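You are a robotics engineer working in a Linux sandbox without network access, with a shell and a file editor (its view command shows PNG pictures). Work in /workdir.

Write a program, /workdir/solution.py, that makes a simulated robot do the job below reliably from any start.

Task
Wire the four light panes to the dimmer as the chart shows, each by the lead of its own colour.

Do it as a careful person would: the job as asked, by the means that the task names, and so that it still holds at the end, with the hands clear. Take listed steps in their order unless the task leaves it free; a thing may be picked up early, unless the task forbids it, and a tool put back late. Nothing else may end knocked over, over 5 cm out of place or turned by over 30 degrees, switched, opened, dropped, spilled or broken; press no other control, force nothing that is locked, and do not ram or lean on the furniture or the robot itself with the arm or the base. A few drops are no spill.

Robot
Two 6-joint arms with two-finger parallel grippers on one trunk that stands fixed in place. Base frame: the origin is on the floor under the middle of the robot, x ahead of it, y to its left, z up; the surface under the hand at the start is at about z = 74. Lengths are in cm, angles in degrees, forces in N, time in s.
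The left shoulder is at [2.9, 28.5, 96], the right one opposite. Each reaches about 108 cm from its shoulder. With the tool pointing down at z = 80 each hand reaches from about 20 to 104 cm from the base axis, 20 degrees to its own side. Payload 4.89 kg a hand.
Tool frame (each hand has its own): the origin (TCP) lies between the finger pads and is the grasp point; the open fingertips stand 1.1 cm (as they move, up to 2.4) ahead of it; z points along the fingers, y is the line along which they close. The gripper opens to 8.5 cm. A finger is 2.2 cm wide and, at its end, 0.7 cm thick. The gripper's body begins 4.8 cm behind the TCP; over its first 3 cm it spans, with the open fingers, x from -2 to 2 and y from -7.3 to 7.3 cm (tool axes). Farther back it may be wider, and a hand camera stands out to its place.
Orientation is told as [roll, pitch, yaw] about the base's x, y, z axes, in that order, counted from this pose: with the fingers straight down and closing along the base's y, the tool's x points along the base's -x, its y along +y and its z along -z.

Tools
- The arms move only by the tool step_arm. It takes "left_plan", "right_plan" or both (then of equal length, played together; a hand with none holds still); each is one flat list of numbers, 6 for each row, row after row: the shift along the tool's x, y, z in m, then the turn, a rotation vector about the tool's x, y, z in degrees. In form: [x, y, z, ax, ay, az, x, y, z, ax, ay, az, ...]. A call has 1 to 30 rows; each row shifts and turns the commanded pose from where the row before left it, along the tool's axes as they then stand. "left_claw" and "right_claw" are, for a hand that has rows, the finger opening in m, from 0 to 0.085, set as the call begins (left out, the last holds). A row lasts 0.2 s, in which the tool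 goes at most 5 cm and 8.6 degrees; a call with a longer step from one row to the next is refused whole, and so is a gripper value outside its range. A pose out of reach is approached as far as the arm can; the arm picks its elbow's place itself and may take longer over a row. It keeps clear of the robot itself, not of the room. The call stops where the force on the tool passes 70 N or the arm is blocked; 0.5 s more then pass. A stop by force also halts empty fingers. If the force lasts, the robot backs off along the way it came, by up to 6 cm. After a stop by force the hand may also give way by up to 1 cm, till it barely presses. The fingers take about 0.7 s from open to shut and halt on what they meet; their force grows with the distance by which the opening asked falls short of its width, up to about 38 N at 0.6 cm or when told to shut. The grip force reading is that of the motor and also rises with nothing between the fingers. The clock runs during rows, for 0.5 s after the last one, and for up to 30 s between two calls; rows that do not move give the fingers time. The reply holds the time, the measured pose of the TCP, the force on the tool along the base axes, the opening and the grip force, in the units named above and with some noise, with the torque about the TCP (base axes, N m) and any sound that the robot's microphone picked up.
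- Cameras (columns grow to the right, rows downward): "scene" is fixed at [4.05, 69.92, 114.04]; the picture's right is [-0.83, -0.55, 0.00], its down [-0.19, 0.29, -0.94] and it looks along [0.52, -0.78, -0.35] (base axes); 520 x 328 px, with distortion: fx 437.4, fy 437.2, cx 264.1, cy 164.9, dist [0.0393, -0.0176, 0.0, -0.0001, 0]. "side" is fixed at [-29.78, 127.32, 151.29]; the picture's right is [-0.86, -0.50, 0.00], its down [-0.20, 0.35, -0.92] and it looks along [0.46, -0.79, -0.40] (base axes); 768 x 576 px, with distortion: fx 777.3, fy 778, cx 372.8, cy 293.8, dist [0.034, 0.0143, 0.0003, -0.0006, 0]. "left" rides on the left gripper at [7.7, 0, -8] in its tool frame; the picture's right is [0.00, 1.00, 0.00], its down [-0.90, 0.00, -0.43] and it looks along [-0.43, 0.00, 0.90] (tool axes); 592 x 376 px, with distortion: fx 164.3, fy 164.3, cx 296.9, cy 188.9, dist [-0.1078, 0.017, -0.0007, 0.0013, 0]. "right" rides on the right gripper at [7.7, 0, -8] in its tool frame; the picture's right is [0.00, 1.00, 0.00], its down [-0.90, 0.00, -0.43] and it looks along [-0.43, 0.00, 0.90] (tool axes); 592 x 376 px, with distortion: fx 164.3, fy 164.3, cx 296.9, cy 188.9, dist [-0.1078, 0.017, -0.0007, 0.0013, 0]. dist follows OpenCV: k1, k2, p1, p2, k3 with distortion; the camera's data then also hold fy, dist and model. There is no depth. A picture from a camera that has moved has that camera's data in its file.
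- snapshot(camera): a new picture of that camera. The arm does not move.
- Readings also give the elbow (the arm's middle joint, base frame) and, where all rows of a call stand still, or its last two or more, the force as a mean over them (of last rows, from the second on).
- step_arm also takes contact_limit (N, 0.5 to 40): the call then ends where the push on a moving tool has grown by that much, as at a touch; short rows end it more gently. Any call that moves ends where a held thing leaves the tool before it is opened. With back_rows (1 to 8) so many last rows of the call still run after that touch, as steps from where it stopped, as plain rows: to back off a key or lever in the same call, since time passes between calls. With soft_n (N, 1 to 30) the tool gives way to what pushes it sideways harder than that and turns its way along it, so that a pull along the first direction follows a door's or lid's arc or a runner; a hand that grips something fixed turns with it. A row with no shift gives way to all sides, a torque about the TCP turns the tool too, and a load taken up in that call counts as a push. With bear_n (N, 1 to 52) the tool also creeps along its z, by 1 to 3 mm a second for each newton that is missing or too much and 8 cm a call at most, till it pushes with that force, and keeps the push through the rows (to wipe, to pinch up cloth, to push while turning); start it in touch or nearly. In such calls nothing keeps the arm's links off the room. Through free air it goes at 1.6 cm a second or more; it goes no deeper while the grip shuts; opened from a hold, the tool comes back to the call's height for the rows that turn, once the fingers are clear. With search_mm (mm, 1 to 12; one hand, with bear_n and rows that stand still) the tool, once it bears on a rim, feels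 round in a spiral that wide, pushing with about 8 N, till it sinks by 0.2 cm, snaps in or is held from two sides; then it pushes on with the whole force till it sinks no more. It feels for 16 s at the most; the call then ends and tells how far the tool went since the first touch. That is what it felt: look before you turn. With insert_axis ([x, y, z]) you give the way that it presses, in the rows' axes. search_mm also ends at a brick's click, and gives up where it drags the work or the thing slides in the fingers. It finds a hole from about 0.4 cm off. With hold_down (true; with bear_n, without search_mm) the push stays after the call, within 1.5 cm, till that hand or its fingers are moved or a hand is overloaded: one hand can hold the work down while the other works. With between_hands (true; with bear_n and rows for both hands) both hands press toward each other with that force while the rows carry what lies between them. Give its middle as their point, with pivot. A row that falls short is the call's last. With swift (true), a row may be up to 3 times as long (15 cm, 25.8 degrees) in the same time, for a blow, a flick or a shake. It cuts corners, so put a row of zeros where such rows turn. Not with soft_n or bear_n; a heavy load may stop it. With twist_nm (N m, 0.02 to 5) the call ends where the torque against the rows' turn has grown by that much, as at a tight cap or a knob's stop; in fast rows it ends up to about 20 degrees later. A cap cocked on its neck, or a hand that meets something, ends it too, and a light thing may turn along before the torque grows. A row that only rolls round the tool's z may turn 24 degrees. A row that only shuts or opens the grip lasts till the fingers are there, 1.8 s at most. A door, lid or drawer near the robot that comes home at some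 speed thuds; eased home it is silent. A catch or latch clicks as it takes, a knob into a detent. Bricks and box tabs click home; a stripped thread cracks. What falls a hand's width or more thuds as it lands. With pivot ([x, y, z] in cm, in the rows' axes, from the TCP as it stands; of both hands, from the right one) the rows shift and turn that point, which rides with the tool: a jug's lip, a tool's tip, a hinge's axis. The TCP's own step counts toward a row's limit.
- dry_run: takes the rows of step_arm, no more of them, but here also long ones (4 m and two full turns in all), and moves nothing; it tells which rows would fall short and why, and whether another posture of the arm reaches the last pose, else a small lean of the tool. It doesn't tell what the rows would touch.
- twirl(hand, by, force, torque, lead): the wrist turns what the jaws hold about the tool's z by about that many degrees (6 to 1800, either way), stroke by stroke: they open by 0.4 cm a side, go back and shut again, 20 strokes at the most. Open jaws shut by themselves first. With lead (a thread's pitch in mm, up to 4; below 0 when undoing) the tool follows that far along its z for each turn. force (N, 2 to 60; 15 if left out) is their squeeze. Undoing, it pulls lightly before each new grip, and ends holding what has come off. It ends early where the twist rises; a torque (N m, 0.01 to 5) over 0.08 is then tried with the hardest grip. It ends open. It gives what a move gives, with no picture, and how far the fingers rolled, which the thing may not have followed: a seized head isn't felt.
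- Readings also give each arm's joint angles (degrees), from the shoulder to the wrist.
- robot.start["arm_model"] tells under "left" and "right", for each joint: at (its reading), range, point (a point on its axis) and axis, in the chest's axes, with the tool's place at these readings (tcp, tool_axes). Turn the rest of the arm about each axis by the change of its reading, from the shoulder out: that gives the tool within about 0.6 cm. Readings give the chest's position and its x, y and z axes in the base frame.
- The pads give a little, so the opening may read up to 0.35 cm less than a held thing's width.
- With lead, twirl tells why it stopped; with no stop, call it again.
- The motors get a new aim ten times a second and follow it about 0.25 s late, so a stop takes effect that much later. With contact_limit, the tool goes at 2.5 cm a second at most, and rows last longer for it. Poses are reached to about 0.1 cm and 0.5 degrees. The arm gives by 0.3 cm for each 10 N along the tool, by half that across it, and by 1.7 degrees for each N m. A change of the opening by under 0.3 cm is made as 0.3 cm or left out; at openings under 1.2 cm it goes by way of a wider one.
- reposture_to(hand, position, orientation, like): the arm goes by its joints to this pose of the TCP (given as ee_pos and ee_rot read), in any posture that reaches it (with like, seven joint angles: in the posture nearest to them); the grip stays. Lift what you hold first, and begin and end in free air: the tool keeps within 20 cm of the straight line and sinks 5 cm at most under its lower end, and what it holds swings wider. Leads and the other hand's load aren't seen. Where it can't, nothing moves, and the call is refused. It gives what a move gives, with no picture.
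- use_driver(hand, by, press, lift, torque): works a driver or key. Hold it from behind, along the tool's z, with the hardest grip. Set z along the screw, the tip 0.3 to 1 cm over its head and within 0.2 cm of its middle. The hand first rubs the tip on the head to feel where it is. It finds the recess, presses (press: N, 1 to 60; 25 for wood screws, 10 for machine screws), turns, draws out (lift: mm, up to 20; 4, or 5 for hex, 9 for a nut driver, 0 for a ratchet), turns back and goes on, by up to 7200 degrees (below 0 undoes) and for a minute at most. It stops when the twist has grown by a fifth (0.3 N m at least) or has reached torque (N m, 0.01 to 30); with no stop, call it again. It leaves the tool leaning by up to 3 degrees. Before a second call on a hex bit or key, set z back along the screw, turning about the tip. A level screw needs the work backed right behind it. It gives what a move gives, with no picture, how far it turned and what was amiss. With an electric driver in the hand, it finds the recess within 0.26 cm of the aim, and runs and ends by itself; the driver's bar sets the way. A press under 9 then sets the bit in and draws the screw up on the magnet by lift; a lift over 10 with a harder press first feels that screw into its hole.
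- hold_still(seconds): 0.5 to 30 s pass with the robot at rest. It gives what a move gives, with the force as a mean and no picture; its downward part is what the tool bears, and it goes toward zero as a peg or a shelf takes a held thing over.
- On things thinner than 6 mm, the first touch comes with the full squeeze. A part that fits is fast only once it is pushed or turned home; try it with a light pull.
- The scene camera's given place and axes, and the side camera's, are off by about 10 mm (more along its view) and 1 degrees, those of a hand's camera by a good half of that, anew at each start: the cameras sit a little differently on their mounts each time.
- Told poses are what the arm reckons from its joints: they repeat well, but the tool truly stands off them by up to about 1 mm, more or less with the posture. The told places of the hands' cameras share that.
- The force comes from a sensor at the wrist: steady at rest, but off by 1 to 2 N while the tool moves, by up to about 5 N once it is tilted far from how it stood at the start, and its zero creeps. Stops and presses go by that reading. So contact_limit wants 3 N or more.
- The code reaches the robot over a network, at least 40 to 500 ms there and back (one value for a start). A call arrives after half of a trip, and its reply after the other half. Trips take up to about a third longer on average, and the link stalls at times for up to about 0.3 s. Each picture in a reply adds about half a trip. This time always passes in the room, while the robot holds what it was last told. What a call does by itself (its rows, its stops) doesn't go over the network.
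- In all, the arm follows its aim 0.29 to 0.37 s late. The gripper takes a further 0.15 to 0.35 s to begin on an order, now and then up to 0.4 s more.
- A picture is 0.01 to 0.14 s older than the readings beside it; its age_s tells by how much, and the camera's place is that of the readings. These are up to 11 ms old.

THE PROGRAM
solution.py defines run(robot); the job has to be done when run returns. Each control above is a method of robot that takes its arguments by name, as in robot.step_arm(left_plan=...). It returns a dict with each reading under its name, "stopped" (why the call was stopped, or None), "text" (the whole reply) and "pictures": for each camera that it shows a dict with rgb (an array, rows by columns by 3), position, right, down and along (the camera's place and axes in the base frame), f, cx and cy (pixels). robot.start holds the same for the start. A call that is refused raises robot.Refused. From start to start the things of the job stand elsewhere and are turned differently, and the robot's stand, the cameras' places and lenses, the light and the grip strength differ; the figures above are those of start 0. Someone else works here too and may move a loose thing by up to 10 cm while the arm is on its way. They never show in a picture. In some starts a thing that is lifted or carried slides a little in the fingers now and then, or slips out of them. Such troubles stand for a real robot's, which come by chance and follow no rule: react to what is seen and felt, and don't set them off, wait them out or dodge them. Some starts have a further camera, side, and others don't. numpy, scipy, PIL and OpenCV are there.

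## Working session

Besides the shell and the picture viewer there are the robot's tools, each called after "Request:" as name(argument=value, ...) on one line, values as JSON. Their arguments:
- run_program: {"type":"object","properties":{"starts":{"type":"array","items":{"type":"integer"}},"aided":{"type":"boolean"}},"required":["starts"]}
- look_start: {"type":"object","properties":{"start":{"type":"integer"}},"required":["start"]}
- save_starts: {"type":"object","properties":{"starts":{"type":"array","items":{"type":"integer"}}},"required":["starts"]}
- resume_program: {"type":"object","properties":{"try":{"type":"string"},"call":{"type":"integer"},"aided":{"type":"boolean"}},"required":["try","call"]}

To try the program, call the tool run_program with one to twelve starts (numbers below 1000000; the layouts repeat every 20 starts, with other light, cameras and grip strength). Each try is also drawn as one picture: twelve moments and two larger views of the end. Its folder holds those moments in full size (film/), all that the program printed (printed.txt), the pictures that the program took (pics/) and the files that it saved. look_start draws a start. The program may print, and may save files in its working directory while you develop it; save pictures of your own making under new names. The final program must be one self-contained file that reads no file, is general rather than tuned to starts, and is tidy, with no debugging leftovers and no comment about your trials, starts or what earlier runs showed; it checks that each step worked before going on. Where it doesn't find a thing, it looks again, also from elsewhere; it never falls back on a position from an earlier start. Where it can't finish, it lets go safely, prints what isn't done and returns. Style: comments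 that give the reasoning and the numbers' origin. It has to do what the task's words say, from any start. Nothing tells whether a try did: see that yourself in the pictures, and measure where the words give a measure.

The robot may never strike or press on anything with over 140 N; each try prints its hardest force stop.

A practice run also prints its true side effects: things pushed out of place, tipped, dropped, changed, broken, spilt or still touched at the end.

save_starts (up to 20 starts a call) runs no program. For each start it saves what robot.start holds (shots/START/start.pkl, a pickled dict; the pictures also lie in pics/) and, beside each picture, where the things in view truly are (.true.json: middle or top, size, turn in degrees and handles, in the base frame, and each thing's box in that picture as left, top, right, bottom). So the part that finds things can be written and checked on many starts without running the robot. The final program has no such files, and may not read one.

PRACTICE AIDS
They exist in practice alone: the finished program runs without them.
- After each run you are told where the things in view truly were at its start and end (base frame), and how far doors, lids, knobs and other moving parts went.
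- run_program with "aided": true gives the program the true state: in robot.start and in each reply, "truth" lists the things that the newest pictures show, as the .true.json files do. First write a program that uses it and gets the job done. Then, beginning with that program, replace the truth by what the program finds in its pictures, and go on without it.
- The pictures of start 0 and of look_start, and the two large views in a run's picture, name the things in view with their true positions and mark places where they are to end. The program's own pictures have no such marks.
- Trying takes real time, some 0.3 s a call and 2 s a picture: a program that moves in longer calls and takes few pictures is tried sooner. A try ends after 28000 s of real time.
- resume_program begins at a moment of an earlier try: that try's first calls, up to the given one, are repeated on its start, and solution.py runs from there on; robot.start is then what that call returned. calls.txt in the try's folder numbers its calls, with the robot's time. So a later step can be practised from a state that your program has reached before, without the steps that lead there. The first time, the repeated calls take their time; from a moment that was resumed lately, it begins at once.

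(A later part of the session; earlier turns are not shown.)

View /tmp/ends.png

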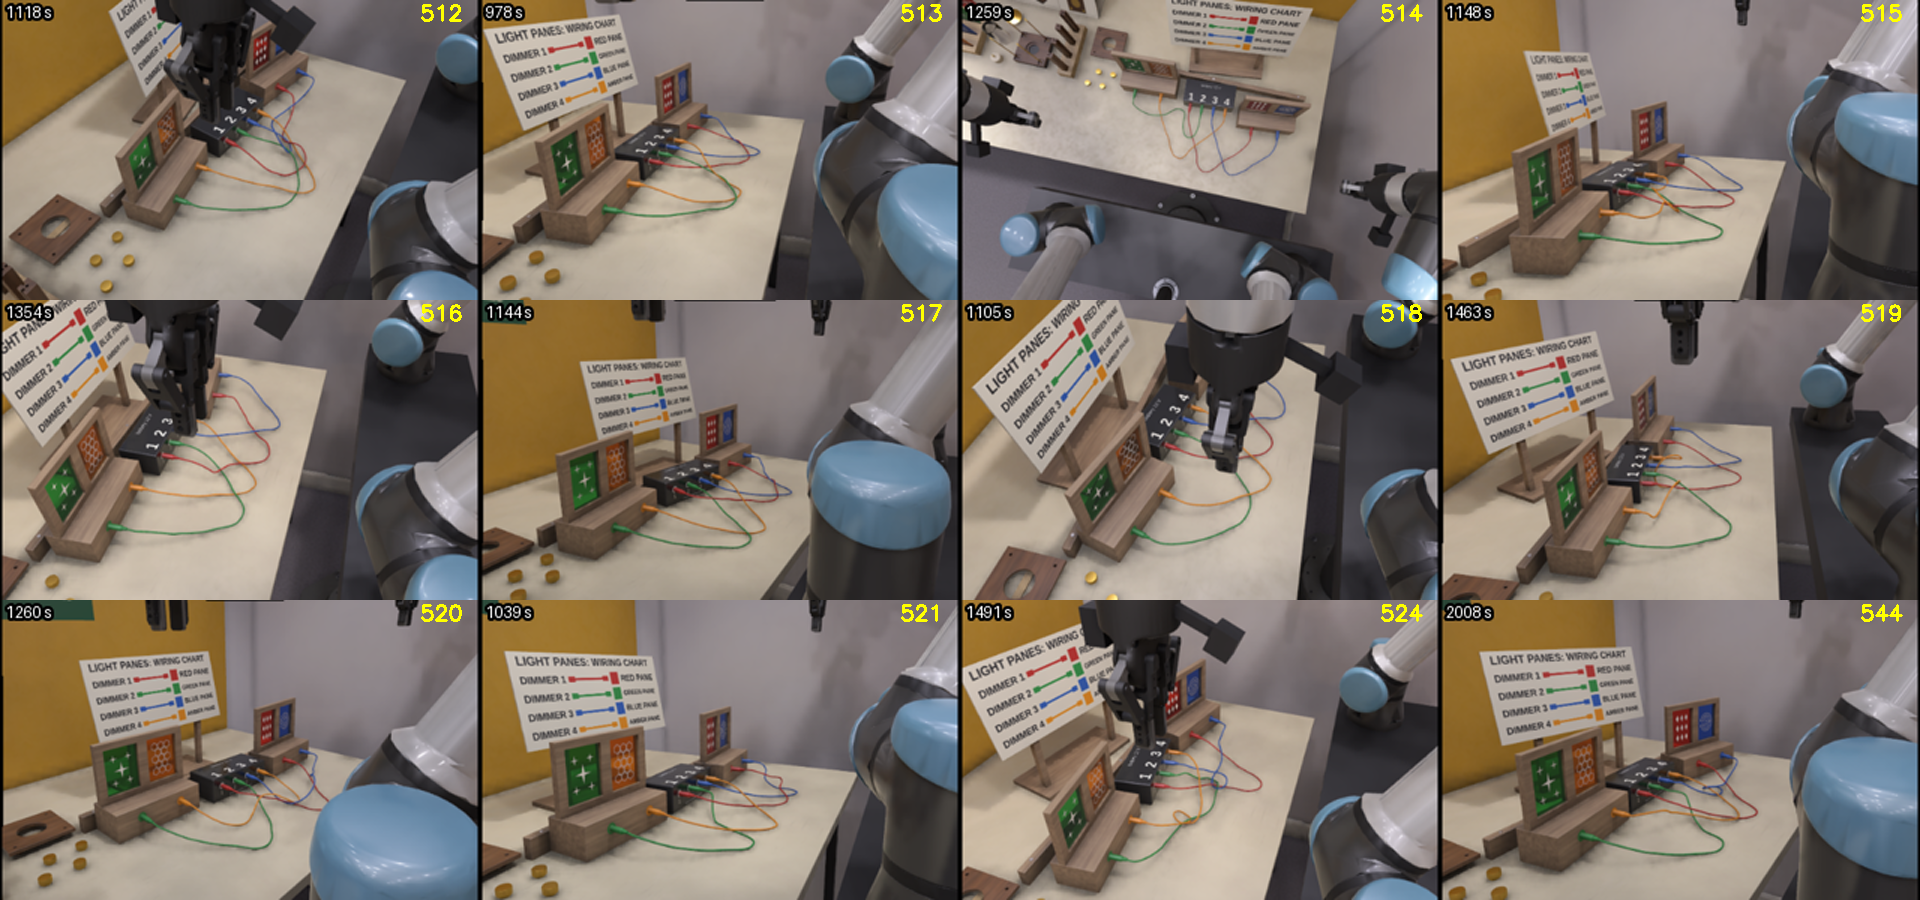

